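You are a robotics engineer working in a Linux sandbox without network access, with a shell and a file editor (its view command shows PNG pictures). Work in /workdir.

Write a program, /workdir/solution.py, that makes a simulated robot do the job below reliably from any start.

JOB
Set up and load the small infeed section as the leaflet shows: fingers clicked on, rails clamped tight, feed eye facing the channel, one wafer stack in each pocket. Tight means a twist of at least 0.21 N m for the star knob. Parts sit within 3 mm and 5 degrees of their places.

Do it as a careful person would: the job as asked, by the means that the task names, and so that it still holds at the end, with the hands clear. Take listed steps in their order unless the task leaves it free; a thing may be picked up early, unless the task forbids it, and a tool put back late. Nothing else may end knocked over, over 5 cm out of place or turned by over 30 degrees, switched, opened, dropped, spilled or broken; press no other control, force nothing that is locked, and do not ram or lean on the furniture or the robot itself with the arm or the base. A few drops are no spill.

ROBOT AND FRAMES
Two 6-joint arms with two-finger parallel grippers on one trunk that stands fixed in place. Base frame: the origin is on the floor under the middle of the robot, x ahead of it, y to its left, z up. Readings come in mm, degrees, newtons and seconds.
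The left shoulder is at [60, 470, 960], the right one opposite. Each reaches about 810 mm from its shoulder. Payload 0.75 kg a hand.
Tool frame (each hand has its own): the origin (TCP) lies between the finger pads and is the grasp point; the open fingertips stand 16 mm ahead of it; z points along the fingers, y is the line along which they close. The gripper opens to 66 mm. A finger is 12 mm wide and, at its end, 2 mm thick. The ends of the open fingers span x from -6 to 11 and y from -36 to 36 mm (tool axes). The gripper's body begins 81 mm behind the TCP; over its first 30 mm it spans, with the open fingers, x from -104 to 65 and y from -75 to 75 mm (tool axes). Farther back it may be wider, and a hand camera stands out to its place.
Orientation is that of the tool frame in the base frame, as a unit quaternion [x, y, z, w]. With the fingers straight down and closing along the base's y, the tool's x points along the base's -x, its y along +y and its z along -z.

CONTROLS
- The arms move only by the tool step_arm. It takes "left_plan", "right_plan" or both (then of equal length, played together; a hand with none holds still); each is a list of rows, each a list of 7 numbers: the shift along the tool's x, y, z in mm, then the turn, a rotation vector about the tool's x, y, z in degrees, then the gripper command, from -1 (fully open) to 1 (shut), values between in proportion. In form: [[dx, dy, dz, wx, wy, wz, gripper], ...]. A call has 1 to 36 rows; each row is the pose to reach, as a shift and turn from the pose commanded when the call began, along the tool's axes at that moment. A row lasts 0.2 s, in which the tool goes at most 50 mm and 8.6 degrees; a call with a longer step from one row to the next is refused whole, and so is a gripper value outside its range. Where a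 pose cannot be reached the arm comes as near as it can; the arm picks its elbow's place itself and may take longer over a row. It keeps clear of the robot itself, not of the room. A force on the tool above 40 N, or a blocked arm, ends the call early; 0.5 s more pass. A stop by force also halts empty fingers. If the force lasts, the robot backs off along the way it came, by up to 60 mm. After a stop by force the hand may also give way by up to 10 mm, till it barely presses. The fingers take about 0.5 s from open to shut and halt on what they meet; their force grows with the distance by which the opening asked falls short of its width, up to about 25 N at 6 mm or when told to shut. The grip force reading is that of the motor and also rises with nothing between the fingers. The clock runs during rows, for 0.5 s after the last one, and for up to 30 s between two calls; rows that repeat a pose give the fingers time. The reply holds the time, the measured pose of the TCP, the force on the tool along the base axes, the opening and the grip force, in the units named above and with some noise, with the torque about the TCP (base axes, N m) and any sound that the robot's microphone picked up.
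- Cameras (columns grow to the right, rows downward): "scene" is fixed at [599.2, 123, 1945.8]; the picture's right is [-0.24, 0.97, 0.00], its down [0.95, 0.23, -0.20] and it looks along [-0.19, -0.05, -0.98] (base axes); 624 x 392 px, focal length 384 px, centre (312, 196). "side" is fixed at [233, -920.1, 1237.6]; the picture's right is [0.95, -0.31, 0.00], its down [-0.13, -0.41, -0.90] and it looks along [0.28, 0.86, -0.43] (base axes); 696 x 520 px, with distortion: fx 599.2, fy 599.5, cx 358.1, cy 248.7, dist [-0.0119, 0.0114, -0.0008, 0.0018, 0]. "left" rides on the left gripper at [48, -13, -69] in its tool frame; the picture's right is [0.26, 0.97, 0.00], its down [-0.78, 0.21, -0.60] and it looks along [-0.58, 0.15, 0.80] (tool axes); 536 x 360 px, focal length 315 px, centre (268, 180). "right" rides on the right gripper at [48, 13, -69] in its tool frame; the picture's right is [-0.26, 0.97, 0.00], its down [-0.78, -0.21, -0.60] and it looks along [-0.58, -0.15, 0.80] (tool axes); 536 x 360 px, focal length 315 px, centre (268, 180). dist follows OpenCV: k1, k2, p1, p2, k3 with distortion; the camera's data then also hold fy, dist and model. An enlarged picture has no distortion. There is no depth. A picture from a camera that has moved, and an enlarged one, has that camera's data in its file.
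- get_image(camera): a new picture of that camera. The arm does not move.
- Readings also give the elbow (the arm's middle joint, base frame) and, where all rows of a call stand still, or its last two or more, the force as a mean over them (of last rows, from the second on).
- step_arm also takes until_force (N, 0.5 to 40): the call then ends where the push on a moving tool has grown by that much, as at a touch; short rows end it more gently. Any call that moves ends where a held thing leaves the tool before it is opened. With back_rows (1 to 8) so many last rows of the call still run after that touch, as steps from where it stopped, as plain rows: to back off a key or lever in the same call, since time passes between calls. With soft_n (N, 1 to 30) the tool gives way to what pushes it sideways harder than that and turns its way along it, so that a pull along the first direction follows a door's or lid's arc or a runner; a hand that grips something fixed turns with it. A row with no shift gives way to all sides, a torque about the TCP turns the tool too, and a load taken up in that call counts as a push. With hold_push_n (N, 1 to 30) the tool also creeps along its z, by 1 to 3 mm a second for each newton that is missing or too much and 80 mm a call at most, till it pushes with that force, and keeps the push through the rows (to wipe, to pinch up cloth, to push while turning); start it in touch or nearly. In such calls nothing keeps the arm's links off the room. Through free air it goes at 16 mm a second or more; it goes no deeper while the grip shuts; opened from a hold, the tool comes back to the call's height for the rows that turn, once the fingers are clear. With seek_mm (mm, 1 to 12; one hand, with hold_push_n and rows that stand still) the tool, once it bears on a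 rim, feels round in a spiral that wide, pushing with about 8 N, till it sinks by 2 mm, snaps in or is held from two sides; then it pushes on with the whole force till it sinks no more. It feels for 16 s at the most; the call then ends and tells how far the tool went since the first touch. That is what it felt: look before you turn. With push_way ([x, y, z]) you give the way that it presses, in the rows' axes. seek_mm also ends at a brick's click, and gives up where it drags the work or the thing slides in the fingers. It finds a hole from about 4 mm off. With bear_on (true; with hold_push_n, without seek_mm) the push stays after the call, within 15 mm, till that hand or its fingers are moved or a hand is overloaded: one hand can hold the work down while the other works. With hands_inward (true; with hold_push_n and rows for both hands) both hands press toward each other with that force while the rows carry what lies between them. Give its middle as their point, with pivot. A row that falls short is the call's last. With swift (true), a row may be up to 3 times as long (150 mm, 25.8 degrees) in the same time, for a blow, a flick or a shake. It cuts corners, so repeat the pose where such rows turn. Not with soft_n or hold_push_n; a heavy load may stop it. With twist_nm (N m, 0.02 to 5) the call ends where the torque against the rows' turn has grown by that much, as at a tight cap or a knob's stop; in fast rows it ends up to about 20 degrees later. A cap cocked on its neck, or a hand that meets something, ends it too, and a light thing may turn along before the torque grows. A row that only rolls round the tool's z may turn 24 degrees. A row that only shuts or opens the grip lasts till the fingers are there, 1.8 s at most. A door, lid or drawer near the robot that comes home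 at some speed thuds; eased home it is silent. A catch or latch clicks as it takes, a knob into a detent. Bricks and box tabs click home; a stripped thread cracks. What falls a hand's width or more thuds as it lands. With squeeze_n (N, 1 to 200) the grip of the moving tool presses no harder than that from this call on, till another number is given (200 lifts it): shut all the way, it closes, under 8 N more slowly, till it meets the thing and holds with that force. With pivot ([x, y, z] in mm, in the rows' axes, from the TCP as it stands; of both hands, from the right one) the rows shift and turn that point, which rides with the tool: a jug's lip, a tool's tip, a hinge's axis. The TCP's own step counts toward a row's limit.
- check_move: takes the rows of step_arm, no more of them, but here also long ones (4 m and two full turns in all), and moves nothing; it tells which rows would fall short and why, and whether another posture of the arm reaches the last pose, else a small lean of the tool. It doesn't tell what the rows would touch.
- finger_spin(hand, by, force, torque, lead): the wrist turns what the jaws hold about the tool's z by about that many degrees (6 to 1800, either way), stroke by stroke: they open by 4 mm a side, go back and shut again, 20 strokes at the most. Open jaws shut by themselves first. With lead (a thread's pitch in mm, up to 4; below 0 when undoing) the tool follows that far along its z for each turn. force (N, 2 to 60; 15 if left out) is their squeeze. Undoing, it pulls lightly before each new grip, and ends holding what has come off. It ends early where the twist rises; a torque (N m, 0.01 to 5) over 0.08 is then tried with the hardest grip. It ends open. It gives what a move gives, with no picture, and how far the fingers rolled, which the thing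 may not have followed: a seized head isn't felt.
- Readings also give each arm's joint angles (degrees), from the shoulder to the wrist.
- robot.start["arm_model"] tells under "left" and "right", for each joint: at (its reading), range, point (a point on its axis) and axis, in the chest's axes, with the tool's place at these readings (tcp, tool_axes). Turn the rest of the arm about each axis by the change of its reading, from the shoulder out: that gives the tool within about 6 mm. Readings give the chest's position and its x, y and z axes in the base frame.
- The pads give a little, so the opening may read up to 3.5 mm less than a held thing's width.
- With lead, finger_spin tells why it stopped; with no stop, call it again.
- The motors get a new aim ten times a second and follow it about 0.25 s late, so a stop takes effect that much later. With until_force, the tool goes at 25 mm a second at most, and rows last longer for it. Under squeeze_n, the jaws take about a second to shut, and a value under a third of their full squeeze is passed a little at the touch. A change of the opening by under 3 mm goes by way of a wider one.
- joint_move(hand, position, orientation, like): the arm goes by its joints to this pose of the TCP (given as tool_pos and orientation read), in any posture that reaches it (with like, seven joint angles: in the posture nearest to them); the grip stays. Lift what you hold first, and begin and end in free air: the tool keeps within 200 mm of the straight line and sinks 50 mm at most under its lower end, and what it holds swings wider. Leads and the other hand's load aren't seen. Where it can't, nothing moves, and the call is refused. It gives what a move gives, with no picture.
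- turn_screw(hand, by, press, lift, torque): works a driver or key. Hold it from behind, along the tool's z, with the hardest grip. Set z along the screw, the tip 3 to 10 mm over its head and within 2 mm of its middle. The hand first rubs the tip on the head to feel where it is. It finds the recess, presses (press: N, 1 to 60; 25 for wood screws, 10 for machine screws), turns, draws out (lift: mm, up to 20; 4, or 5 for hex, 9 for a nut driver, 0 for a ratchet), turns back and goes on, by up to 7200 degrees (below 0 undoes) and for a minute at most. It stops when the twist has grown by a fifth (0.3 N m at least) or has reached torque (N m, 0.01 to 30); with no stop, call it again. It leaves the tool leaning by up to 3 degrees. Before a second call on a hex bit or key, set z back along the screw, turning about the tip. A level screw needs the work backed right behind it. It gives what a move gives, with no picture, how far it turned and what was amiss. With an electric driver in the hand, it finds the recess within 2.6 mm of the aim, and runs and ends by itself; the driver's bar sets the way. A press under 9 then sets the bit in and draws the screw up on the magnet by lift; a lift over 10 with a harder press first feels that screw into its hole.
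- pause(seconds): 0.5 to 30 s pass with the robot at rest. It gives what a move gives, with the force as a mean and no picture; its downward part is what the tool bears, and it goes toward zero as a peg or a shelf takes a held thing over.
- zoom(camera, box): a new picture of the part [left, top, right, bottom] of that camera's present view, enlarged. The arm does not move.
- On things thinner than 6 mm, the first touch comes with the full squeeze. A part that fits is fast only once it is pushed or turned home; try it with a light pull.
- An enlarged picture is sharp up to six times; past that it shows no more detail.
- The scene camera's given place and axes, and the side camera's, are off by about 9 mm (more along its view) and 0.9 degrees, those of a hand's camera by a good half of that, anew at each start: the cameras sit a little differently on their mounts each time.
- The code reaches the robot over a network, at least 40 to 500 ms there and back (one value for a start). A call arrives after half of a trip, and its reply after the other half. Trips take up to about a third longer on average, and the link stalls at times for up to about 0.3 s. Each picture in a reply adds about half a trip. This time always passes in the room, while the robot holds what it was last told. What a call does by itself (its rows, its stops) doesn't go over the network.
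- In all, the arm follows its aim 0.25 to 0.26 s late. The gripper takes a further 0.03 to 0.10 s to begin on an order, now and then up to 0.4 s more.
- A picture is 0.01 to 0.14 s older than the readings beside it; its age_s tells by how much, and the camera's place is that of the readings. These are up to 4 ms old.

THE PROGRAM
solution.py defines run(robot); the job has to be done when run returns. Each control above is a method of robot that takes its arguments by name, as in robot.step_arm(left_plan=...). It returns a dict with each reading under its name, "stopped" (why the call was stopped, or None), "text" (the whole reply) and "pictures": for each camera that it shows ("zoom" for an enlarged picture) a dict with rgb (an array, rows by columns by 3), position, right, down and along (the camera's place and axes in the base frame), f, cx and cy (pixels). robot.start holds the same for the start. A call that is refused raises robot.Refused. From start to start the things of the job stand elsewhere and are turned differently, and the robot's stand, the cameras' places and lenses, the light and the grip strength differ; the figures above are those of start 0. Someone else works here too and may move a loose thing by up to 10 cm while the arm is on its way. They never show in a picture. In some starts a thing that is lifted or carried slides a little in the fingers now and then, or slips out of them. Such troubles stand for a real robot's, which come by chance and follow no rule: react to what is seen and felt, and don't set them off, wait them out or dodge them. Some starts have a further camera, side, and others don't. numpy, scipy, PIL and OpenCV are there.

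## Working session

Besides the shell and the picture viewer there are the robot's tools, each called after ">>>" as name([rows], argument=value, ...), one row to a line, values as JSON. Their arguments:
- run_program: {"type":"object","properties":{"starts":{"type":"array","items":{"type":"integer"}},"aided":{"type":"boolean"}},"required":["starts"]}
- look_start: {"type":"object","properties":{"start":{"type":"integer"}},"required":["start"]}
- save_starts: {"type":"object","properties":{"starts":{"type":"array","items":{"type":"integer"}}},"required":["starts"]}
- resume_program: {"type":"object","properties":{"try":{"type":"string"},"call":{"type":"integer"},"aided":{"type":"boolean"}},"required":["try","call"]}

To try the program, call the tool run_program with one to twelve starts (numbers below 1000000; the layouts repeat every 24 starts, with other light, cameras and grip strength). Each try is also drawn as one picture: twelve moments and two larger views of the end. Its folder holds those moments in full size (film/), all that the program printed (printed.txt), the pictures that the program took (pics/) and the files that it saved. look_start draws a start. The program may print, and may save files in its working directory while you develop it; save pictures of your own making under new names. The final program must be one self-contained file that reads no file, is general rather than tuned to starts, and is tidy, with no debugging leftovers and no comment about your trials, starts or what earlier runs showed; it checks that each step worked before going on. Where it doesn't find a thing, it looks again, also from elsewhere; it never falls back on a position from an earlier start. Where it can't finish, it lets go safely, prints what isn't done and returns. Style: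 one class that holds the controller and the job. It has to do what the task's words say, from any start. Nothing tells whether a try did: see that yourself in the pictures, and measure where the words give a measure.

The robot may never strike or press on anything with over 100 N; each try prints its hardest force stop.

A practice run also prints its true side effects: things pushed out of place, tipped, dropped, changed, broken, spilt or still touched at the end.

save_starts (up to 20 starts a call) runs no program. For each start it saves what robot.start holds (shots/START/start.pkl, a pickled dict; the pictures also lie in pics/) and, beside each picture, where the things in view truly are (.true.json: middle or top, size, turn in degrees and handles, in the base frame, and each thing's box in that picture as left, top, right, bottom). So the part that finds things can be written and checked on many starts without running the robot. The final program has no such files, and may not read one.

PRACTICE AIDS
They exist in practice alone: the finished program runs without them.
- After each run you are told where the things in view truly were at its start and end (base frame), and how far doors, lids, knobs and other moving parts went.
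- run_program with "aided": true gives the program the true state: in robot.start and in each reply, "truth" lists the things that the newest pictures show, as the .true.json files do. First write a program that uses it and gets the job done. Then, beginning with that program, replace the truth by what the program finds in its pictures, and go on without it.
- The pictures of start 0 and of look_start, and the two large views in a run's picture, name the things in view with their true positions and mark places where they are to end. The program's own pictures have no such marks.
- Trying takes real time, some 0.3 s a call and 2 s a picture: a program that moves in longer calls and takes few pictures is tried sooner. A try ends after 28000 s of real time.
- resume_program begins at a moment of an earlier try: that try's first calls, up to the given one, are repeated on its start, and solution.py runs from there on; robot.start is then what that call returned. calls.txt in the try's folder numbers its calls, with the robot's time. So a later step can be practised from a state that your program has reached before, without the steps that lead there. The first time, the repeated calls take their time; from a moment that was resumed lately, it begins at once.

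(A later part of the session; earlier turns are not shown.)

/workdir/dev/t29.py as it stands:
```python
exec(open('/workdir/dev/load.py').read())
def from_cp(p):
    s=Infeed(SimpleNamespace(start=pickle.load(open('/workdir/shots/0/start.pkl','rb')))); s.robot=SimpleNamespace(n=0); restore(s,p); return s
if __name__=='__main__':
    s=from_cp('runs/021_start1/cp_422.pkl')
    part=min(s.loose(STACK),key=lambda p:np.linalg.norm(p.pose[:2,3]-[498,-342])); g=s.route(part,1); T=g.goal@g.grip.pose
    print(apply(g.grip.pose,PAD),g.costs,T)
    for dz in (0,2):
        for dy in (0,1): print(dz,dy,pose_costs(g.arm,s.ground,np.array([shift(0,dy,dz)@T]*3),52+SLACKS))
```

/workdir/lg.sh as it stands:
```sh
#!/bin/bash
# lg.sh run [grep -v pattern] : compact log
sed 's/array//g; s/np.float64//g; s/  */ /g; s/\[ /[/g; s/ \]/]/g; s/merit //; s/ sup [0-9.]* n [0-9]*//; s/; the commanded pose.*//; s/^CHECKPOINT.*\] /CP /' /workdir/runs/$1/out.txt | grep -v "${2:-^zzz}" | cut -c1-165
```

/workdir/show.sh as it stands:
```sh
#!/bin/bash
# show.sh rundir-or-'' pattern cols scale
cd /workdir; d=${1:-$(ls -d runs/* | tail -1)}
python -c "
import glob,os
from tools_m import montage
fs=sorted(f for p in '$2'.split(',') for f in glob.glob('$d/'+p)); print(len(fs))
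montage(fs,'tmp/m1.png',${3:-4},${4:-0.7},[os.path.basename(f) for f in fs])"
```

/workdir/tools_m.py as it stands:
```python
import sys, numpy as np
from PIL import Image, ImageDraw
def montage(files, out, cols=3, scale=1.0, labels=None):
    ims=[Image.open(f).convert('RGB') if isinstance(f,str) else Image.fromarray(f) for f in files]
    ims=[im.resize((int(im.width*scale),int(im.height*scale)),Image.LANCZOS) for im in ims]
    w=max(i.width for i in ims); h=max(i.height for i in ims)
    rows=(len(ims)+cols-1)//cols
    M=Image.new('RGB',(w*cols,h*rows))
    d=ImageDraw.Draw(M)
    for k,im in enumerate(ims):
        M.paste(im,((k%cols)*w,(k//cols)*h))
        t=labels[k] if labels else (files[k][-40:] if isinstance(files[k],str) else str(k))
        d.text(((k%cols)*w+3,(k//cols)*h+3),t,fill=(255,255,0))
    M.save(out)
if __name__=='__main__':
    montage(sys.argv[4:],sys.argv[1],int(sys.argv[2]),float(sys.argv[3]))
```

```bash
cd /workdir; ./lg.sh 035_start10 | sed -n '/^CP.*call 255\|CP 255/,$p' | head -5; ./lg.sh 035_start10 | grep -n "^CP" | head -20; ./lg.sh 035_start10 | awk '/v075/{f=1} f{print} /v120/{exit}' | cut -c1-190
```

```text
CP 255 559.9
 ROUTE [255 560] finger [415. 362. 764.] left tilt 10 head -27 w 15.0 [0. 0. 12.] -> None [379. -11. 763.] tilt 10 head -45 [0.01 0.5]
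 locate v064 l finger True 0.88 [412. 362.6 764.3] yaw -26.1 tilt 0.1 moved [-3.4 0.8 0.4] TRUE d [-6. -0.4 0.3] -0.1 t0 
 take [264 578] [(14.0, 33.1, ([-0.3, -0.9, -0.8, 0.2, -0.2, -0.1]))]
 rub 0.9 (([2.5, -1. , 3.4]), 0.7) -> (([-0. , -0.1, 3.2]), -1.7)
46:CP 123 285.6
57:CP 147 334.6
69:CP 172 389.1
81:CP 197 441.1
94:CP 227 504.1
106:CP 255 559.9
124:CP 297 647.8
129:CP 300 660.6
146:CP 342 739.6
158:CP 378 811.7
162:CP 382 830.9
237:CP 576 1140.1
242:CP 583 1154.9
247:CP 589 1160.0
252:CP 595 1165.1
279:CP 641 1259.1
284:CP 647 1264.3
289:CP 653 1269.4
315:CP 698 1355.5
320:CP 704 1360.7
 locate v075 l rail True 0.85 [335.6 122.8 748.8] yaw 89.2 tilt 0.2 moved [0.5 2.3 0.3] TRUE d [-6.4 -0.2 -0.2] 0.2 t0 
 locate v076 r rail True 0.68 [336.1 121.5 748.6] yaw 89.1 tilt 0.3 moved [0.5 -1.3 -0.2] TRUE d [-5.9 -1.5 -0.4] 0.1 t0 
 take [358 777] [(39.5, 33.0, ([1.1, -0.1, 0.1, 0. , -0.2, -0.2])), (39.9, 33.6, ([0. , -0.5, 0.3, 0.1, -0.1, -0.1]))]
 bed v077 False 0.98 44 local [-0.29 2.34 -1.62] learnt [0. 0. 0.]
 bed v078 False 0.90 30 local [0.54 -0.13 -0.46] learnt [0. 0. 0.]
 held v079 39.5 0.85 [0.6 0. 0.6 0. -0.2 0.1] 0.84 [0.7 0. 0.6 0.2 -0.2 0.1] TRUE d [-5.7 -1.1 -1.7] -0.3 t0
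 held v080 39.9 0.84 [-1.3 -0.2 0.5 -0.2 -2.5 -0.2] 0.92 [-2.2 -0.1 4.7 0.4 6.8 0.3] TRUE d [-5.8 -1.3 7.8] 0.1 t0
 lower [372 803] True (([-0.4, 0.3, 31.7]), -1.2) (([-0.7, -0.1, 32.6]), -4.5) -> (([-0.7, 0. , -0.2]), 1.0) (([-0.3, 0.1, -0.1]), -3.9)
 withdraw [374 806] [39.5, 39.9] [(54.0, 53.5), (54.0, 53.9)]
 locate v081 l rail True 0.84 [595.2 79.8 792.8] yaw 89.8 tilt 0.1 moved [-0.6 0.6 -0.2] TRUE d [-5.8 -0.2 -2.2] -0.2 t0 OFF [0.6 0.6 -0.2] yaw -0.0 tilt 0.0
 locate v082 r rail True 0.69 [595.7 79.1 792.6] yaw 89.7 tilt 0.1 moved [0.5 -0.7 -0.2] TRUE d [-5.3 -0.9 -2.4] -0.3 t0 OFF [-0.1 0.1 -0.4] yaw -0.2 tilt 0.0
CP 378 811.7
 locate v083 l rail False 0.30 [421.2 4.3 748.2] yaw 85.7 tilt 0.0 moved [0. 0. 0.] TRUE d [-3.8 -0.7 -0.8] -0.3 t0 
 take [382 831] [(65.8, 0.1, ([-1. , -0.7, -46.8, -0.1, -0.1, 0.1])), (65.8, 0.1, ([292.2, 30.5, -332.5, 5.3, -0.2, 84.2]))]
#### PRINT Trying again: the rail is no longer where it was
CP 382 830.9
 locate v085 l rail False 0.48 [404.1 -120.6 747.4] yaw 84.0 tilt 0.0 moved [0. 0. 0.] 
 locate v086 l rail False 0.51 [414.1 -50.6 747.4] yaw 85.5 tilt 0.0 moved [0. 0. 0.] 
 scan v084 [386 835] left [391. 162. 973.] missing [0, 1, 0, 0, 0] cpu 1.6
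 locate v088 l rail False 0.43 [403.7 -120.5 747.4] yaw 84.0 tilt 0.0 moved [0. 0. 0.] 
 locate v089 l rail False 0.46 [423.7 94.5 747.4] yaw 85.5 tilt 0.0 moved [0. 0. 0.] 
 scan v087 [390 841] left [470. 115. 982.] missing [0, 1, 0, 0, 0] cpu 1.6
 locate v091 l rail False 0.30 [408.6 -110.4 747.4] yaw 85.5 tilt 0.0 moved [0. 0. 0.] 
 scan v090 [393 846] left [427. 36. 969.] missing [0, 1, 0, 0, 0] cpu 1.0
 locate v093 l rail False 0.56 [408.6 -110.5 747.4] yaw 85.5 tilt 0.0 moved [0. 0. 0.] 
 scan v092 [396 853] left [456. 133. 981.] missing [0, 1, 0, 0, 0] cpu 1.1
 scan v094 [399 862] left [317. 372. 1060.] missing [0, 1, 0, 0, 0] cpu 0.7
 locate v096 l rail False 0.36 [403.6 -120.4 747.4] yaw 84.0 tilt 0.0 moved [0. 0. 0.] 
 locate v097 l rail True 1.00 [417.2 5.5 749.7] yaw 86.0 tilt 0.1 moved [-1.4 6. 2.3] TRUE d [-7.8 0.5 0.7] -0.0 t0 
 scan v095 [403 868] left [362. 142. 1063.] missing [0, 0, 0, 0, 0] cpu 1.5
 locate v098 l rail True 0.44 [415.9 -12.8 749.2] yaw 85.9 tilt 0.1 moved [-1.3 -18.3 -0.5] TRUE d [-9.1 -17.8 0.2] -0.1 t0 
 locate v099 r rail True 0.80 [418.6 6.1 748.7] yaw 86.0 tilt 0.1 moved [2.6 18.8 -0.5] TRUE d [-6.4 1.1 -0.3] -0.0 t0 
 take [418 904] [(39.5, 33.3, ([-18.5, -0.5, -0.8, -0. , -0.1, 0.1])), (39.5, 33.5, ([0.5, 0.2, -0.2, -0.1, 0.1, -0.2]))]
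 bed v100 False 0.88 26 local [0.24 0.33 -0.61] learnt [0. 0. 0.]
 bed v101 False 1.00 32 local [0.33 -0.21 0.09] learnt [0. 0. 0.]
 held v102 39.5 0.96 [-0. 0.1 0.2 0.1 0.3 -0.5] 0.96 [-0. 0. 0.2 0.1 0.3 -0.5] TRUE d [-6.5 -17.5 -1.3] -0.2 t1
 held v103 39.5 0.92 [0.1 -0.1 0.3 -0. 0.3 0.2] 0.91 [0.1 -0.1 0.3 -0. 0.3 0.2] TRUE d [-7.6 -1.5 1.] 0.3 t1
 ! [439 935] ['stopped in row 4 (right hand): the force on the tool passed its limit at 40 N (the readings are from after the stop)
 rub 0.9 (([0.5, -7.3, 13.9]), 8.3) (([-0.8, 8.1, 13.3]), -0.2) -> (([-1.5, -7.7, 14.2]), -3.5) (([-1.9, 7.3, 13.6]), -3.9)
 rub 2.0 (([0.5, -8.1, 14.1]), 8.1) (([-0.6, 7.2, 13.3]), -3.1) -> (([-1.3, -7.9, 14.4]), -3.4) (([-1.7, 7. , 13.5]), -2.6)
 lower [449 957] False (([-1.4, -5.5, 34.9]), -3.6) (([-6.1, 10.5, 33.7]), -4.6) -> (([0.2, -8. , 14.1]), 5.7) (([-0.5, 7.1, 13.3]), 4.4)
 held v104 39.5 0.89 [-0. 0. 0.1 0. 0.8 -0.3] 0.89 [-0. 0. 0.1 0. 0.9 -0.3] TRUE d [-6.8 -16.8 -1.2] -0.5 t1
 held v105 39.5 0.86 [-0.3 -0. -0.1 -0.1 -0.9 0.1] 0.87 [-0.2 -0. -0.1 -0.3 -1. -0.] TRUE d [-8.7 -2. 2.8] 0.3 t1
 ! [461 977] ['stopped in row 8 (right hand): the force on the tool passed its limit at 40 N (the readings are from after the stop)
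 rub 0.9 (([-0.7, -5.9, 13.8]), 3.3) (([-1. , 7.3, 13.]), 7.2) -> (([1.3, -1.1, 14.5]), -3.7) (([-4.8, 12.3, 16.6]), -5.6)
 ! [465 983] ['stopped in row 6 (right hand): the force on the tool passed its limit at 40 N (the readings are from after the stop)
 rub 2.0 (([2.3, -1.5, 13.7]), 6.2) (([-2.7, 11.6, 12.9]), 5.9) -> (([0.7, 2. , 14.4]), -2.8) (([-5.9, 14.8, 17.4]), -5.5)
 lower [468 987] False (([-4.2, -7.5, 33.4]), -8.1) (([-3.2, 6.3, 32.8]), 0.1) -> (([3.7, -0.6, 13.9]), 5.1) (([-1.5, 12.3, 12.9]), 6.1)
 ! [469 990] ['stopped in row 9 (right hand): the force on the tool passed its limit at 40 N (the readings are from after the stop)
 held v106 39.5 0.87 [-0. -0. -0.2 -0.1 -1. -0.] 0.86 [-0. -0. -0.2 -0.1 -1.1 0.] TRUE d [-6.6 -15.4 -0.5] -0.4 t1
 held v107 39.5 0.92 [-1.2 0. -0.1 -0.3 0.6 0.2] 0.92 [-1.7 -0. -0.1 -0.3 0.8 0.3] TRUE d [-8.1 -2.7 2.5] 0.3 t1
 ! [474 994] ['stopped in row 4 (right hand): the force on the tool passed its limit at 40 N (the readings are from after the stop)
 ! [477 996] ['stopped in row 3 (right hand): the force on the tool passed its limit at 40 N (the readings are from after the stop)
 ! [481 1000] ['stopped in row 3 (right hand): the force on the tool passed its limit at 40 N (the readings are from after the stop)
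 rub 0.9 (([0.8, -6. , 13.9]), 4.0) (([0.5, 5.5, 13.2]), 6.1) -> (([-0.5, -5.9, 14.7]), 1.1) (([0.1, 5. , 15.9]), -3.7)
 ! [490 1018] ['stopped in row 6 (right hand): the force on the tool passed its limit at 40 N (the readings are from after the stop)
 rub 2.0 (([0.9, -6.2, 14.]), 10.9) (([1.4, 4.8, 13.]), 7.9) -> (([1. , -0.6, 14.6]), -2.4) (([-3. , 10. , 16.8]), -5.0)
 lower [493 1022] False (([-0.5, -0.2, 34.]), -3.9) (([-6. , 12.1, 36.5]), -2.1) -> (([4.4, -3.9, 14.1]), 4.0) (([1. , 6.6, 13.2]), 7.0)
 held v108 39.5 0.94 [-0. -0. 0. 0. 0.1 0.1] 0.95 [-0. -0. 0. -0. 0.1 0.1] TRUE d [-6. -13.6 -0.9] -0.3 t1
 held v109 39.5 0.77 [-1.1 -0.1 0. -0.6 -0.2 0.3] 0.86 [-2.4 -0.2 -0.2 0.4 0.9 0.3] TRUE d [-6.9 -3.1 2.5] 0.1 t1
 ! [498 1029] ['stopped in row 3 (right hand): the force on the tool passed its limit at 40 N (the readings are from after the stop)
 ! [501 1031] ['stopped in row 3 (right hand): the force on the tool passed its limit at 40 N (the readings are from after the stop)
 ! [509 1044] ['stopped in row 6 (right hand): the force on the tool passed its limit at 40 N (the readings are from after the stop)
 rub 0.9 (([-0.2, -7.9, 13.7]), 7.9) (([1.9, 1.1, 12.7]), 9.3) -> (([-0.4, -3.4, 14.5]), -4.5) (([-1.5, 5.2, 14.4]), -2.2)
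 ! [513 1050] ['stopped in row 6 (right hand): the force on the tool passed its limit at 40 N (the readings are from after the stop)
 rub 2.0 (([0.9, -5. , 13.9]), 11.3) (([2. , 3.8, 13.]), 0.8) -> (([0. , -1.9, 14.2]), -3.5) (([-1.9, 6.3, 13.3]), -1.4)
 lower [516 1054] False (([-4.2, -5.3, 31.6]), -4.1) (([-4.4, 4.2, 33.3]), -3.1) -> (([1.5, -3.6, 13.9]), 8.8) (([1.1, 4.4, 12.9]), -1.5)
 ! [517 1056] ['stopped in row 9 (right hand): the force on the tool passed its limit at 40 N (the readings are from after the stop)
 held v110 39.5 0.90 [-0. -0. -0.2 -0. -0. 0.3] 0.90 [-0. -0. -0.2 -0.1 -0. 0.3] TRUE d [-6.5 -11.8 -0.6] 0.2 t1
 held v111 39.9 0.87 [-1.9 -0. -0.2 -0.7 -0.3 -0.2] 0.89 [-3. -0.1 0.2 -0. -0.1 -0.1] TRUE d [-7. -2.7 1.7] -0.2 t1
 ! [522 1060] ['stopped in row 3 (right hand): the force on the tool passed its limit at 40 N (the readings are from after the stop)
 ! [526 1064] ['stopped in row 2 (right hand): the force on the tool passed its limit at 40 N (the readings are from after the stop)
 ! [529 1068] ['stopped in row 4 (right hand): the force on the tool passed its limit at 40 N (the readings are from after the stop)
 ! [536 1080] ['stopped in row 6 (right hand): the force on the tool passed its limit at 40 N (the readings are from after the stop)
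 rub 0.9 (([-0.1, -5.7, 13.9]), 7.1) (([1.5, -0.7, 11.9]), -0.5) -> (([-0.4, -0.5, 14.9]), -5.0) (([0.3, 3.8, 12.9]), -1.7)
 ! [540 1085] ['stopped in row 5 (right hand): the force on the tool passed its limit at 40 N (the readings are from after the stop)
 rub 2.0 (([1.7, -2.3, 13.9]), 5.3) (([2.3, 2. , 11.9]), 1.2) -> (([-0.4, 0.5, 15.]), -4.7) (([-0.5, 4.1, 13.2]), -2.2)
 lower [543 1089] False (([-0.8, 0.1, 32.8]), -3.4) (([-4.1, 8. , 34.7]), -1.7) -> (([4.8, -3.4, 14.]), 8.7) (([6.1, -0.1, 12.1]), -1.7)
 held v112 39.5 0.94 [-0. -0. -0.1 -0. 0.4 -0.4] 0.94 [-0. -0. -0.1 -0. 0.5 -0.4] TRUE d [-6.4 -9. -0.4] -0.5 t2
 held v113 39.5 0.64 [-0.1 -0.1 -0.9 0.2 -0.8 -0.3] 0.86 [-4.9 -0.1 -1.1 0.1 -0.9 -0.3] TRUE d [-7.3 -1.3 2.1] -0.1 t2
 ! [547 1094] ['stopped in row 3 (right hand): the force on the tool passed its limit at 40 N (the readings are from after the stop)
 ! [550 1096] ['stopped in row 3 (right hand): the force on the tool passed its limit at 40 N (the readings are from after the stop)
 ! [553 1099] ['stopped in row 4 (right hand): the force on the tool passed its limit at 40 N (the readings are from after the stop)
 lower [560 1111] True (([-0.4, -2.6, 33.1]), -6.3) (([0. , 2. , 35.4]), -2.3) -> (([-0.4, -5.2, 1.8]), -1.6) (([0.2, -1.4, 1.]), -6.1)
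 ! [565 1118] ["left hand out of reach, approached as far as the arm can: row 1 (row 1: the arm can't take that pose from this posture; short by 0.0 mm and 5.0 degre
 ! [568 1122] ['heard: pop']
 withdraw [568 1122] [39.5, 39.5] [(54.0, 54.9), (46.0, 45.8)]
 locate v114 l rail False 0.30 [501.7 78.4 793.] yaw 89.9 tilt 0.1 moved [0. 0. 0.] TRUE d [-7.3 -2.6 -2.] -0.1 t0 OFF [-1.3 0.5 0.] yaw -0.0 tilt 0.0
 locate v115 l rail True 0.97 [502.8 78.3 792.7] yaw 89.7 tilt 0.1 moved [1.2 -0.1 -0.3] TRUE d [-6.2 -2.7 -2.3] -0.3 t0 OFF [-1.4 -0.6 -0.3] yaw -0.2 tilt 0.0
 locate v116 r rail True 0.72 [502.4 79.3 793.1] yaw 89.9 tilt 0.1 moved [-0.4 1. 0.4] TRUE d [-6.6 -1.7 -1.9] -0.1 t0 OFF [-0.4 -0.2 0.1] yaw 0.0 tilt 0.0
CP 576 1140.1
 ! [578 1151] ['left hand out of reach, approached as far as the arm can: row 18 (row 18: joint 6 at its end (1 is at the shoulder); short by 3.0 mm and 4.0 degrees)
 ! [580 1153] ['left hand out of reach, approached as far as the arm can: row 1 (row 1: joint 6 at its end (1 is at the shoulder); short by 15.0 mm and 4.0 degrees)'
 ! [582 1154] ['left hand out of reach, approached as far as the arm can: row 1 (row 1: joint 6 at its end (1 is at the shoulder); short by 12.0 mm and 4.0 degrees)'
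#### PRINT Trying again: the left arm is held up
CP 583 1154.9
 ! [584 1156] ['left hand out of reach, approached as far as the arm can: row 1 (row 1: joint 6 at its end (1 is at the shoulder); short by 16.0 mm and 4.0 degrees)'
 ! [586 1158] ['left hand out of reach, approached as far as the arm can: row 1 (row 1: joint 6 at its end (1 is at the shoulder); short by 18.0 mm and 4.0 degrees)'
 ! [588 1159] ['left hand out of reach, approached as far as the arm can: row 1 (row 1: joint 6 at its end (1 is at the shoulder); short by 19.0 mm and 4.0 degrees)'
#### PRINT Trying again: the left arm is held up
CP 589 1160.0
 ! [590 1161] ['left hand out of reach, approached as far as the arm can: row 1 (row 1: joint 6 at its end (1 is at the shoulder); short by 19.0 mm and 4.0 degrees)'
 ! [592 1163] ['left hand out of reach, approached as far as the arm can: row 1 (row 1: joint 6 at its end (1 is at the shoulder); short by 18.0 mm and 4.0 degrees)'
 ! [594 1164] ['left hand out of reach, approached as far as the arm can: row 1 (row 1: joint 6 at its end (1 is at the shoulder); short by 18.0 mm and 5.0 degrees)'
#### PRINT Trying again: the left arm is held up
CP 595 1165.1
 locate v118 l knob True 0.92 [368.1 517.5 752.1] yaw 5.6 tilt 0.0 moved [-0.6 -0.1 0.8] 
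 locate v119 l knob True 0.67 [680.7 339. 751.2] yaw 44.9 tilt 0.1 moved [0.1 -0.5 -0.1] 
 scan v117 [599 1170] left [575. 515. 1064.] missing [0, 0, 2, 1, 6] cpu 2.4
 locate v121 l stack True 0.86 [393. -300.7 762.2] yaw 29.3 tilt 0.0 moved [0.4 1.7 -0.2] TRUE d [-11. -5.7 -1.8] -3.7 t0 
 scan v120 [602 1177] left [524. 166. 1057.] missing [0, 0, 2, 1, 5] cpu 1.7
```

```bash
cd /workdir; ./show.sh runs/035_start10 'v083*,v098*,v114*,v115*,v102*,v075*' 3 0.8; sed -n '560,590p' runs/035_start10/calls.txt | cut -c1-200; cat dev/t32.py | head -40
```

```text
6
560 1110.6 s step_arm
561 1112.0 s step_arm
562 1113.3 s step_arm
563 1114.7 s step_arm
564 1116.0 s step_arm
565 1118.1 s step_arm
566 1119.0 s joint_move
567 1119.7 s joint_move
568 1122.1 s step_arm
569 1125.0 s step_arm
570 1125.0 s zoom
571 1131.1 s step_arm
572 1133.5 s step_arm
573 1133.6 s get_image
574 1133.8 s zoom
575 1140.1 s step_arm
576 1140.2 s zoom
577 1146.8 s step_arm
578 1151.0 s step_arm
579 1151.8 s joint_move
580 1152.6 s step_arm
581 1153.3 s joint_move
582 1154.1 s step_arm
583 1154.9 s joint_move
584 1156.1 s step_arm
585 1156.9 s joint_move
586 1157.7 s step_arm
587 1158.4 s joint_move
588 1159.2 s step_arm
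589 1160.0 s joint_move
590 1161.2 s step_arm
exec(open('/workdir/dev/t29.py').read().split("if __name__")[0])
def last_cp(d): return max(glob.glob(f'/workdir/runs/{d}/cp_*.pkl'),key=lambda f:int(f.split('_')[-1][:-4]))
def gname(g): return 'x%.0f tilt %.0f head %.0f'%(apply(g.pose,PAD)[0],angle_between(g.pose[:3,2],-UP),heading(-g.pose[:,0]))
if __name__=='__main__':
  for d in ('028_start0','028_start9'):
    s=from_cp(last_cp(d)); print(d,s.bed[:3,3],[a.errors[:6] for a in s.arms])
    for part in s.loose(RAIL):
        for place in s.open_places(RAIL):
            ch=s.rail_grips(part,place); print(part.pose[:3,3],heading(part.pose[:,0]),place,[(round(c,1),gname(g)) for c,g in ch])
            for arm,flip in zip(s.arms,FLIPS[::3]):
                grips=[SimpleNamespace(pose=flip@g.pose,width=g.width,cost=g.cost) for g in RAIL.grips]
                for T in (part.pose,s.bed@RAIL.places[place]):
                    c=holds(arm,s.ground,RAIL,T,grips)[0]; g=grips[c.argmin()]; print('    ',arm.name,c.min().round(1),gname(g),s.joints_at(arm,T@g.pose).round())
  s=from_cp('runs/028_start9/cp_319.pkl'); part=min(s.loose(RAIL),key=lambda r:sum(c for c,_ in s.rail_grips(r,0))); ch=s.rail_grips(part,0)
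  for arm,(c,g) in zip(s.arms,ch):
    T=s.bed@RAIL.places[0]@g.pose; print(gname(g),c,s.joints_at(arm,T).round())
    for op in (46,50,54):
        pts=apply(T,hand_points(arm.name,op)); print(op,[min((pts@pl[:,:3].T+pl[:,3]).max(1).min() for pl in placed(p.kind.shape,p.pose).planes).round(1) for p in s.parts if p.kind is FINGER],pose_costs(arm,s.ground,np.array([shift(z=-5)@T]),op,9))
```

View /workdir/tmp/m1.png

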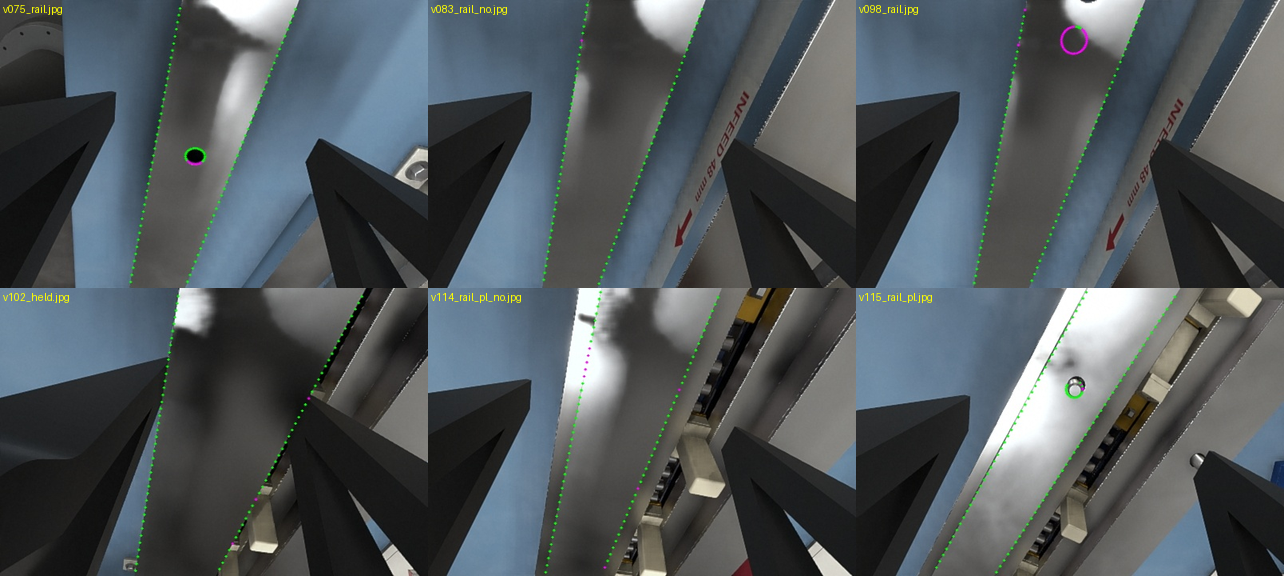

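```bash
cd /workdir; cat src/e1_survey.py src/cc_finding.py
```

```text
    # ------------------------------------------------------------------------ finding the things

    def things(self, *without):
        """All that is known to stand about, in base axes."""
        parts = [part for part in self.parts if not any(part is other for other in without)]
        return joined(PLATFORM, placed(BED, self.bed), self.leaflet,
                      *(placed(part.kind.shape, part.pose) for part in parts))

    def loose(self, kind):
        return [part for part in self.parts if part.kind is kind and part.place is None]

    def missing(self, kind):
        return len(kind.places) - sum(part.kind is kind for part in self.parts)

    def find_bed(self):
        """Finds the bed, calibrates both arms on it, and gives the views that were taken."""
        for camera, swing in (("scene", 0), ("scene", -80), ("left", 45), ("right", 45)):
            for arm in self.arms:
                self.rest(arm, swing)
            view = view_of(self.robot.get_image(camera=camera)["pictures"][camera])
            view.pose = view.read
            self.bed = self.bed_guess = rough_bed(view)
            self.sightings, self.doubt = [], np.diag(self.error_sizes ** 2)
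            for arm in self.arms:
                arm.errors, arm.resting = np.zeros(24), swing <= 0
            views = []
            for arm in self.arms:
                self.leaflet = placed(LEAFLET_ROOM, self.bed)
                self.ground = ground_of(joined(self.things(), PARTS_ROOM))
                views += self.calibrate(arm)
            if len(views) == 12 and np.median([seen.misfit for seen in self.sightings]) < 30:
                for view in views:
                    view.pose = self.tool(view.arm, view.joints) @ self.mount(view.arm)
                    self.sight_table(view)
                return views
        raise RuntimeError("the infeed bed was not found")

    def tour(self, targets, away, points, facing, worth):
        """Goes from view to view, each time to that which shows most of the points still worth a look."""
        choices, shows, visited = [], [], []
        for arm in self.arms:
            self.set_jaws([arm], 66, 0)
            view = copy.copy(arm.wide)
            view.covered = silhouette(view, jaw_bodies(66), inverse(self.mount(arm)), 3.0)
            cv2.rectangle(view.covered, (0, 0), tuple(view.size.tolist()), 1, 36)
            bodies = joined(PLATFORM, placed(BED_BULK, self.bed)).planes
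            for pose in (pose for target in targets for pose in self.viewpoints(arm, target, away)):
                view.pose = pose @ self.mount(arm)
                rays = view.pose[:3, 3] - points
                choices.append((arm, pose))
                shows.append(shown(view, points, bodies) * ramp(np.linalg.norm(rays, axis=1) / away, 1.9, 1.4)
                             * ramp((unit(rays) * facing).sum(1), 0.3, 0.75))
        while choices:
            gains = [(show @ worth) * (0.3 if is_near(pose, visited) else 1) * (0.6 if arm.resting else 1)
                     / (1 + abs(joints_for(arm.name, pose) - arm.joints).max() / 400) * self.dice.uniform(0.9, 1)
                     for show, (arm, pose) in zip(shows, choices)]
            (arm, pose), show = choices.pop(np.argmax(gains)), shows.pop(np.argmax(gains))
            visited.append(pose)
            worth = worth * (1 - 0.85 * show)
            self.travel(arm, pose)
            view = self.look(arm)
            self.sight_bed(view)
            view.pose = self.tool(arm) @ self.mount(arm)
            yield view

    def find_leaflet(self, views):
        """Finds the leaflet, which the hands have to keep clear of, in all views so far and a few more."""
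        points = grid(apply(self.bed, [170, 0, 40]), (40, 300), 40).reshape(-1, 3)
        targets = apply(self.bed, [[150, y, 40] for y in (-150, 0, 150)])
        spots = grid(apply(self.bed, [240, 0, 4]), (110, 160), 6).reshape(-1, 3)
        bed = placed(BED_BULK, self.bed)
        for count, view in enumerate(self.tour(targets, 400, points, unit(UP - [1, 0, 0]), np.ones(len(points)))):
            views.append(view)
            if count % 2 == 0:
                continue
            for each in views:
                each.hue = each.arm.hue
                each.covered |= silhouette(each, bed.corners, inverse(each.pose), 3.0)
            pose = likely_poses([(v, fresh_colour(v, LEAFLET, bed), ()) for v in views], LEAFLET, spots, slack=6)[0][1]
            fits = [refine(v, LEAFLET.shape, inverse(v.pose) @ pose, spread(3, 1)) for v in views]
            if sum(fit.support * fit.count for fit in fits) > 0.55 * sum(fit.count for fit in fits) + 20:
                self.leaflet = placed(LEAFLET_STAND, pose)
                return
            if count > 4:
                self.leaflet = placed(LEAFLET_ROOM, self.bed @ shift(x=60))
                return

    def screens(self, view, part, things):
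        """The bodies that may hide some of the part, in the camera's axes."""
        return [planes @ view.pose for planes in things.planes
                if hidden(part.pose[None, :3, 3], view.pose[:3, 3], [planes - [0, 0, 0, part.kind.radius + 8]])[0]]

    def locate(self, arm, part):
        """Fits the part anew in an enlarged picture; tells whether it was there."""
        kind, things = part.kind, self.things(part)
        at = part.pose[:3, 3]
        if kind is RAIL:
            marks = apply(part.pose, np.outer([-225, -195, -156, 156, 195, 225], [1, 0, 0]))
            seen = apply(inverse(self.tool(arm) @ self.mount(arm)), marks)
            at = marks[np.argmax(unit(seen)[:, 2] ** 3 / np.linalg.norm(seen, axis=1))]
        view = self.look(arm, at, 90 if kind.radius < 30 else 170)
        fresh, screens = fresh_colour(view, kind, things), self.screens(view, part, things)
        guesses = [part.pose]
        if kind is not RAIL and part.place is None:
            spots = grid([*at[:2], apply(part.pose, kind.points)[:, 2].min()], 9, 1.5).reshape(-1, 3)
            guesses += [pose for _, pose in likely_poses([(view, fresh, screens)], kind, spots, part.fallen)[:4]]
        fits = []
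        for guess in guesses:
            doubt, guess = pose_doubt(part, guess), inverse(view.pose) @ guess
            fit = (refine(view, kind.shape, guess, doubt, screens=screens, reach=2.5 * view.f / abs(guess[2, 3]))
                   if fits else search(view, kind.shape, guess, doubt, screens))
            fits.append(judge(view, kind, fresh, fit, screens))
        best = max(fits, key=lambda fit: fit.merit + 0.04 * (fit is fits[0]))
        plain = kind is RAIL or shown(view, apply(view.pose @ best.pose, kind.points), things.planes).mean() > 0.4
        if best.merit < (0.4 if part.merit else 0.62 if plain else 1):
            return False
        part.merit = best.merit
        part.pose = nearest([view.pose @ best.pose @ flip for flip in kind.looks], part.pose)
        if kind is EYE:
            turn_eye(view, part, things)
        elif kind is not RAIL:
            part.fallen = not is_upright(kind, part.pose)
        return True

    def scan(self, view, middle, half, fallen):
        """Forgets the loose parts that the view shows to be gone, and notes the missing ones that it shows."""
        for part in [part for part in self.parts if part.place is None]:
            points = apply(part.pose, 0.5 * part.kind.points)
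            points = points[shown(view, points, self.things(part).planes)]
            bare = lookup(tints(view)["table"], pixels(view, apply(inverse(view.pose), points)))
            if bare.sum() > 0.6 * len(part.kind.points):
                self.forget(part)
        for kind in (RAIL, STACK, EYE, KNOB, FINGER):
            things = self.things()
            fresh = fresh_colour(view, kind, things)
            groups = np.array_split(grid(self.bed[:3, 3] - [195, 0, 0], (100, 200), 5).reshape(-1, 3), 4)
            if kind is not RAIL:
                groups = patches(view, kind, fresh, grid(middle, half, 2))[:20] if self.missing(kind) else []
            for spots in groups:
                if not self.missing(kind):
                    break
                part = SimpleNamespace(kind=kind, pose=shift(*spots.mean(0)), place=None, fallen=fallen, merit=0.0,
                                       sure=False, votes=np.zeros(4), trouble=0, doubt=0.0, turned=0.0, fast=False)
                sight = view, fresh, self.screens(view, part, things)
                score, part.pose = likely_poses([sight], kind, spots, fallen, 4.5 if kind is RAIL else 2.0)[0]
                if score > 0.3 and not clashes(part, things) and self.locate(view.arm, part):
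                    self.parts.append(part)
                    things = self.things()
                    fresh = fresh_colour(view, kind, things)

    def forget(self, part):
        self.parts = [other for other in self.parts if other is not part]

    def lose(self, part):
        self.forget(part)
        self.lost.append(part.pose[:3, 3])

    def views_round(self, part):
        points = apply(part.pose, part.kind.points)
        targets = apply(part.pose, [[-156, 0, 0], [156, 0, 0]] if part.kind is RAIL else [[0, 0, 0]])
        return itertools.islice(self.tour(targets, 200, points, UP, np.ones(len(points))), 2)

    def confirm(self):
        """Takes another look at each part that was not plain to see, and keeps it only if it is at the same spot."""
        for part in self.parts:
            if not part.sure and part.merit < 0.82 and part.kind is not RAIL:
                spot = part.pose[:3, 3]
                if not any(self.locate(view.arm, part) and part.merit > 0.6 and np.linalg.norm(part.pose[:3, 3] - spot) < 5
                           for view in self.views_round(part)) or clashes(part, self.things(part)):
                    self.forget(part)
            part.sure = True

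    def survey(self, near=None, fallen=False):
        """Looks for the missing parts, round the point `near` or else all over the table."""
        if near is None:
            middle, half, away, most = self.bed[:3, 3] - [20, 0, 0], np.array([290, 600]), 330, 18
            targets = grid(middle, (170, 440), 145).reshape(-1, 3)
        else:
            middle, half, away, most = np.array([*near[:2], TABLE]), np.array([150, 150]), 250, 4
            targets = np.r_[[middle], ring(70, TABLE, middle, 4)]
        self.ground = ground_of(joined(self.things(), PARTS_ROOM))
        points = grid(middle, half - 20, 25).reshape(-1, 3)
        worth = under(self.ground[..., 0], points) < TABLE + 60
        worth = worth * np.exp(-0.7 * (((points - middle)[:, :2] / half) ** 2).sum(1))
        for view in itertools.islice(self.tour(targets, away, points, UP, worth), most):
            self.scan(view, middle, half + (0 if near is None else 100), fallen)
            if not any(map(self.missing, KINDS)):
                self.confirm()
            if not any(map(self.missing, KINDS)):
                return
        self.confirm()

    def find_lens(self, part):
        """Looks at the eye's wide faces until it is plain which of them has the lens."""
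        points = np.concatenate([apply(part.pose @ flip, LENS) for flip in FLIPS[::3]])
        facing = np.repeat([part.pose[:3, 0], -part.pose[:3, 0]], len(LENS), axis=0)
        self.ground = ground_of(self.things())
        views = self.tour([part.pose[:3, 3]], 230, points, facing, np.ones(len(points)))
        for _ in range(4):
            if part.votes[0] > 0.5 or (not part.fallen and part.votes[0] - part.votes[3] > 0.3):
                return
            view = next(views, None)
            if view:
                self.locate(view.arm, part)

# ---------------------------------------------------------------------------- finding things in pictures

def ramp(value, low, high):
    return np.clip((value - low) / (high - low), 0, 1)


def silhouette(view, bodies, pose, margin):
    """What these convex bodies, given by their corners, cover in the picture, with `margin` mm round them."""
    mask = np.zeros(view.size[::-1], np.uint8)
    for corners in bodies:
        seen = apply(pose, corners)
        ahead, behind = seen[seen[:, 2] > 8][:, None], seen[seen[:, 2] <= 8]
        if len(ahead):
            cuts = ahead + (behind - ahead) * (ahead[..., 2:] - 8) / (ahead - behind)[..., 2:]
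            hull = cv2.convexHull(pixels(view, np.r_[ahead[:, 0], cuts.reshape(-1, 3)]).astype(np.int32))
            cv2.fillConvexPoly(mask, hull, 1)
            cv2.polylines(mask, [hull], True, 1, int(2 * margin * view.f / np.linalg.norm(seen.mean(0))) + 1)
    return mask


def shown(view, points, bodies=()):
    """Which points, given in base axes, the picture shows."""
    seen = apply(inverse(view.pose), points)
    return ((seen[:, 2] > 20) & (lookup(view.covered, pixels(view, seen), 1) == 0)
            & ~hidden(points, view.pose[:3, 3], bodies))


def tints(view):
    """How pale, dark, blue, red or like the table each pixel is, judged by the table's hue in that camera."""
    if "table" not in view.maps:
        r, g, b = np.moveaxis(np.log(cv2.GaussianBlur(view.rgb, (0, 0), 0.8) + 12) - view.hue, -1, 0)
        table = (abs(r - b) < 0.1) & (abs(b - g) < 0.07) & (g > np.log(75)) & (view.covered == 0)
        light = g - (np.median(g[table]) if table.mean() > 0.02 else np.log(125))
        grey, red, blue = ramp(r - b, 0.13, 0.28), ramp(r - g, 0.55, 0.8), ramp(b - g, 0.14, 0.26)
        other = 1 - np.maximum(red, blue)
        dark = ramp(-light, 0.3, 0.55) * np.maximum(grey, ramp(-light, 0.6, 0.8)) * other
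        pale = np.maximum(grey, ramp(light, 0.4, 0.6)) * (1 - ramp(-light, 0.45, 0.7)) * other
        view.maps.update(pale=pale, dark=dark, blue=1 - other, red=red, table=other * (1 - np.maximum(pale, dark)))
    return view.maps


def fresh_colour(view, kind, things):
    """For each pixel: 1 for the part's colour where no known thing accounts for it, -1 for the bare table."""
    if things is not view.maps.get("things"):
        view.maps.update(things=things, known=silhouette(view, things.corners, inverse(view.pose), 2.0))
    own, table = tints(view)[kind.tint], tints(view)["table"]
    return (own * (1 - view.maps["known"]) - table - 0.4 * (1 - own - table)) * (1 - view.covered)


def rough_bed(view):
    """The bed's middle to a few centimetres, by its yellow carriers and red post."""
    x, y = np.meshgrid(np.arange(200, 900, 2.0), np.arange(-700, 700, 2.0), indexing="ij")

    def colours(height):
        uv = pixels(view, apply(inverse(view.pose), np.dstack([x, y, np.full_like(x, TABLE + height)])))
        return np.moveaxis(cv2.remap(view.rgb, uv.astype(np.float32), None, cv2.INTER_LINEAR) + 12, -1, 0)

    def patch(image, size, at=(0, 0)):
        return np.roll(cv2.blur(image, (size[1] // 2 | 1, size[0] // 2 | 1)), [-int(a) // 2 for a in at], (0, 1))

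    r, g, b = colours(40)
    yellow, blue = np.clip((np.minimum(r, 1.15 * g) - b) / r - 0.2, 0, 0.3), np.clip((b - r) / b - 0.08, 0, 0.15)
    r, g, b = colours(60)
    red = np.clip((r - np.maximum(g, b)) / r - 0.15, 0, 0.3)
    score = (sum(patch(yellow, (16, 26), (0, 78 * k)) for k in range(-3, 4)) + 3 * patch(red, (22, 28), (88, -40))
             - 30 * patch(blue, (150, 520)))
    best = np.argmax(score)
    return shift(x.flat[best], y.flat[best], TABLE)


def grid(middle, half, step):
    """Points that cover a level rectangle."""
    x, y = np.meshgrid(*(np.arange(-(h // step), h // step + 1) * step for h in np.broadcast_to(half, 2)),
                       indexing="ij")
    return np.dstack([x, y, 0 * x]) + middle


def patches(view, kind, fresh, area):
    """Groups of spots, out of a 2 mm grid, over which the picture shows a lump of the part's colour."""
    uv = pixels(view, apply(inverse(view.pose), area + 0.6 * kind.rests[0][:3, 3]))
    own, width = lookup(fresh, uv).astype(np.float32), int(0.4 * np.ptp(kind.points, axis=0).min()) - 2
    core = cv2.blur(own, (width | 1,) * 2) > 0.55
    core &= cv2.blur(np.maximum(own, 0), (int(1.6 * kind.radius) | 1,) * 2) < 0.5
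    count, labels = cv2.connectedComponents(cv2.dilate(core.astype(np.uint8), np.ones((9, 9))))
    groups = []
    for label in range(1, count):
        spots = area[labels == label]
        pieces = np.ceil((np.ptp(spots, axis=0) + 1) / 70)
        cells = ((spots - spots.min(0)) * pieces // (np.ptp(spots, axis=0) + 1)) @ [100, 1, 0]
        groups += [spots[cells == cell] for cell in np.unique(cells)]
    return groups


def outline_scores(view, kind, fresh, spots, stance, slack, screens=()):
    """For a part in this stance at each spot, how well its edges and colour suit the picture, from -1 to 1."""
    middle = spots.mean(0)
    pose = inverse(view.pose) @ shift(*middle) @ stance
    points, way, outward = edge_points(view, kind.face, pose, screens, 70, whole=True)
    if len(points) < 10:
        return np.zeros(len(spots))
    offsets = ((spots - middle) @ view.pose[:3, :3])[:, None].astype(np.float32)
    inner, outer = flanks(kind, pose, points, outward, 0.8 * slack + 0.5)
    uv, inner, outer = (pixels(view, apply(pose, p).astype(np.float32) + offsets) for p in (points, inner, outer))
    normal = edge_lines(view, pose, points, way)[1]
    facing = np.rint(np.arctan2(normal[:, 1], normal[:, 0]) / RAD / 22.5).astype(int) % 8
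    u, v = (np.clip(np.rint(uv[..., k]), 0, view.size[k] - 1).astype(int) for k in (0, 1))
    reach = 1.5 + 1.3 * slack * view.f / np.linalg.norm(pose[:3, 3])
    edges = (np.maximum(0, 1 - edge_distances(view)[facing, v, u] / reach) - 0.3) * (lookup(view.covered, uv, 1) == 0)
    colour = (lookup(fresh, inner).sum(1) - lookup(fresh, outer).sum(1)) / max(2 * inner.shape[1], 50)
    return 0.7 * edges.sum(1) / max(len(points), 45) + 0.5 * colour


def flanks(kind, pose, points, outward, depth):
    """Points just inside and just outside the part's outline."""
    eye = inverse(pose)[:3, 3]
    outer = points + depth * outward
    free = outward.any(1) & ~hidden(2 * outer - eye, eye, kind.face.planes)
    return (points - depth * outward)[free], outer[free]


def likely_poses(sights, kind, spots, fallen=False, slack=2.0):
    """The best place for each stance of a part, best first. A sight is a view, its fresh colour and its screens."""
    found = []
    for number, rest in enumerate(kind.rests if fallen else kind.rests[:1]):
        for yaw in range(0, 180, 15) if number else kind.yaws:
            stance = turn("z", yaw) @ rest
            scores = sum(outline_scores(view, kind, fresh, spots, stance, slack, screens)
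                         for view, fresh, screens in sights)
            found.append((scores.max(), shift(*spots[scores.argmax()]) @ stance))
    return sorted(found, key=lambda find: -find[0])


def is_upright(kind, pose):
    return (pose @ np.array(kind.turns))[:, 2, 2].max() > 0.95


def pose_doubt(part, guess):
    """The covariance of a part's pose round a guess of it."""
    kind, level = part.kind, pose_of([0, 0, 0], inverse(guess))
    if kind is RAIL:
        return spread((4, 3, 0.8), (0.3, 0.1, 0.8)) * (9 if part.fallen else 1)
    if kind is KNOB and part.place is not None:
        return spread((0.6, 0.6, 3), (0.5, 0.5, 14))
    if kind.clicks and part.place is not None:
        return spread((0.7, 0.7, 2), 2, shift(z=-kind.rests[0][2, 3]))
    lean = 0.3 if is_upright(kind, guess) else 5
    return spread((3, 3, 0.9 if kind is STACK else 1.5), (lean, lean, 8), level)


def judge(view, kind, fresh, fit, screens):
    """Gives a fit its merit: the edges that it meets, less the wrong colours inside and outside its outline."""
    fit.merit = 0.0
    if fit.count:
        points, _, outward = edge_points(view, kind.face, fit.pose, screens)
        inner, outer = (pixels(view, apply(fit.pose, flank)) for flank in flanks(kind, fit.pose, points, outward, 2.5))
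        own, hollow, crowded = (marks.sum() / max(len(marks), 1) for marks in (
            lookup(tints(view)[kind.tint], inner), lookup(fresh, inner) < -0.6, lookup(fresh, outer) > 0.5))
        crosswise = fit.met[abs(fit.way[:, 0]) < 0.9]
        support = min(fit.support, 0.3 + crosswise.sum() / (len(crosswise) + 1)) if kind is RAIL else fit.support
        fit.merit = (support - hollow - 0.5 * crowded - max(0, 0.5 - own)) * min(1.0, fit.count / 70)
    return fit


def clashes(part, things):
    """Whether the part would stand inside one of the things."""
    points = apply(part.pose, 0.7 * part.kind.points)
    return any((points @ planes[:, :3].T + planes[:, 3] < 0).all(1).mean() > 0.1 for planes in things.planes)


def turn_eye(view, part, things):
    """The eye's box looks alike in four ways; this takes the one that best suits where red was seen and not seen."""
    poses = [part.pose @ flip for flip in FLIPS]
    for k, pose in enumerate(poses):
        points = apply(pose, LENS)
        plain = shown(view, points, things.planes) * ramp(unit(view.pose[:3, 3] - points) @ pose[:3, 0], 0.15, 0.35)
        red = lookup(tints(view)["red"], pixels(view, apply(inverse(view.pose), points)))
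        part.votes[k] += (plain * (2 * red - 0.6)).mean()
    best = np.argmax(part.votes + [(0.05 if part.fallen else 9) * pose[2, 2] for pose in poses])
    part.pose, part.votes = poses[best], part.votes[np.arange(4) ^ best]
```

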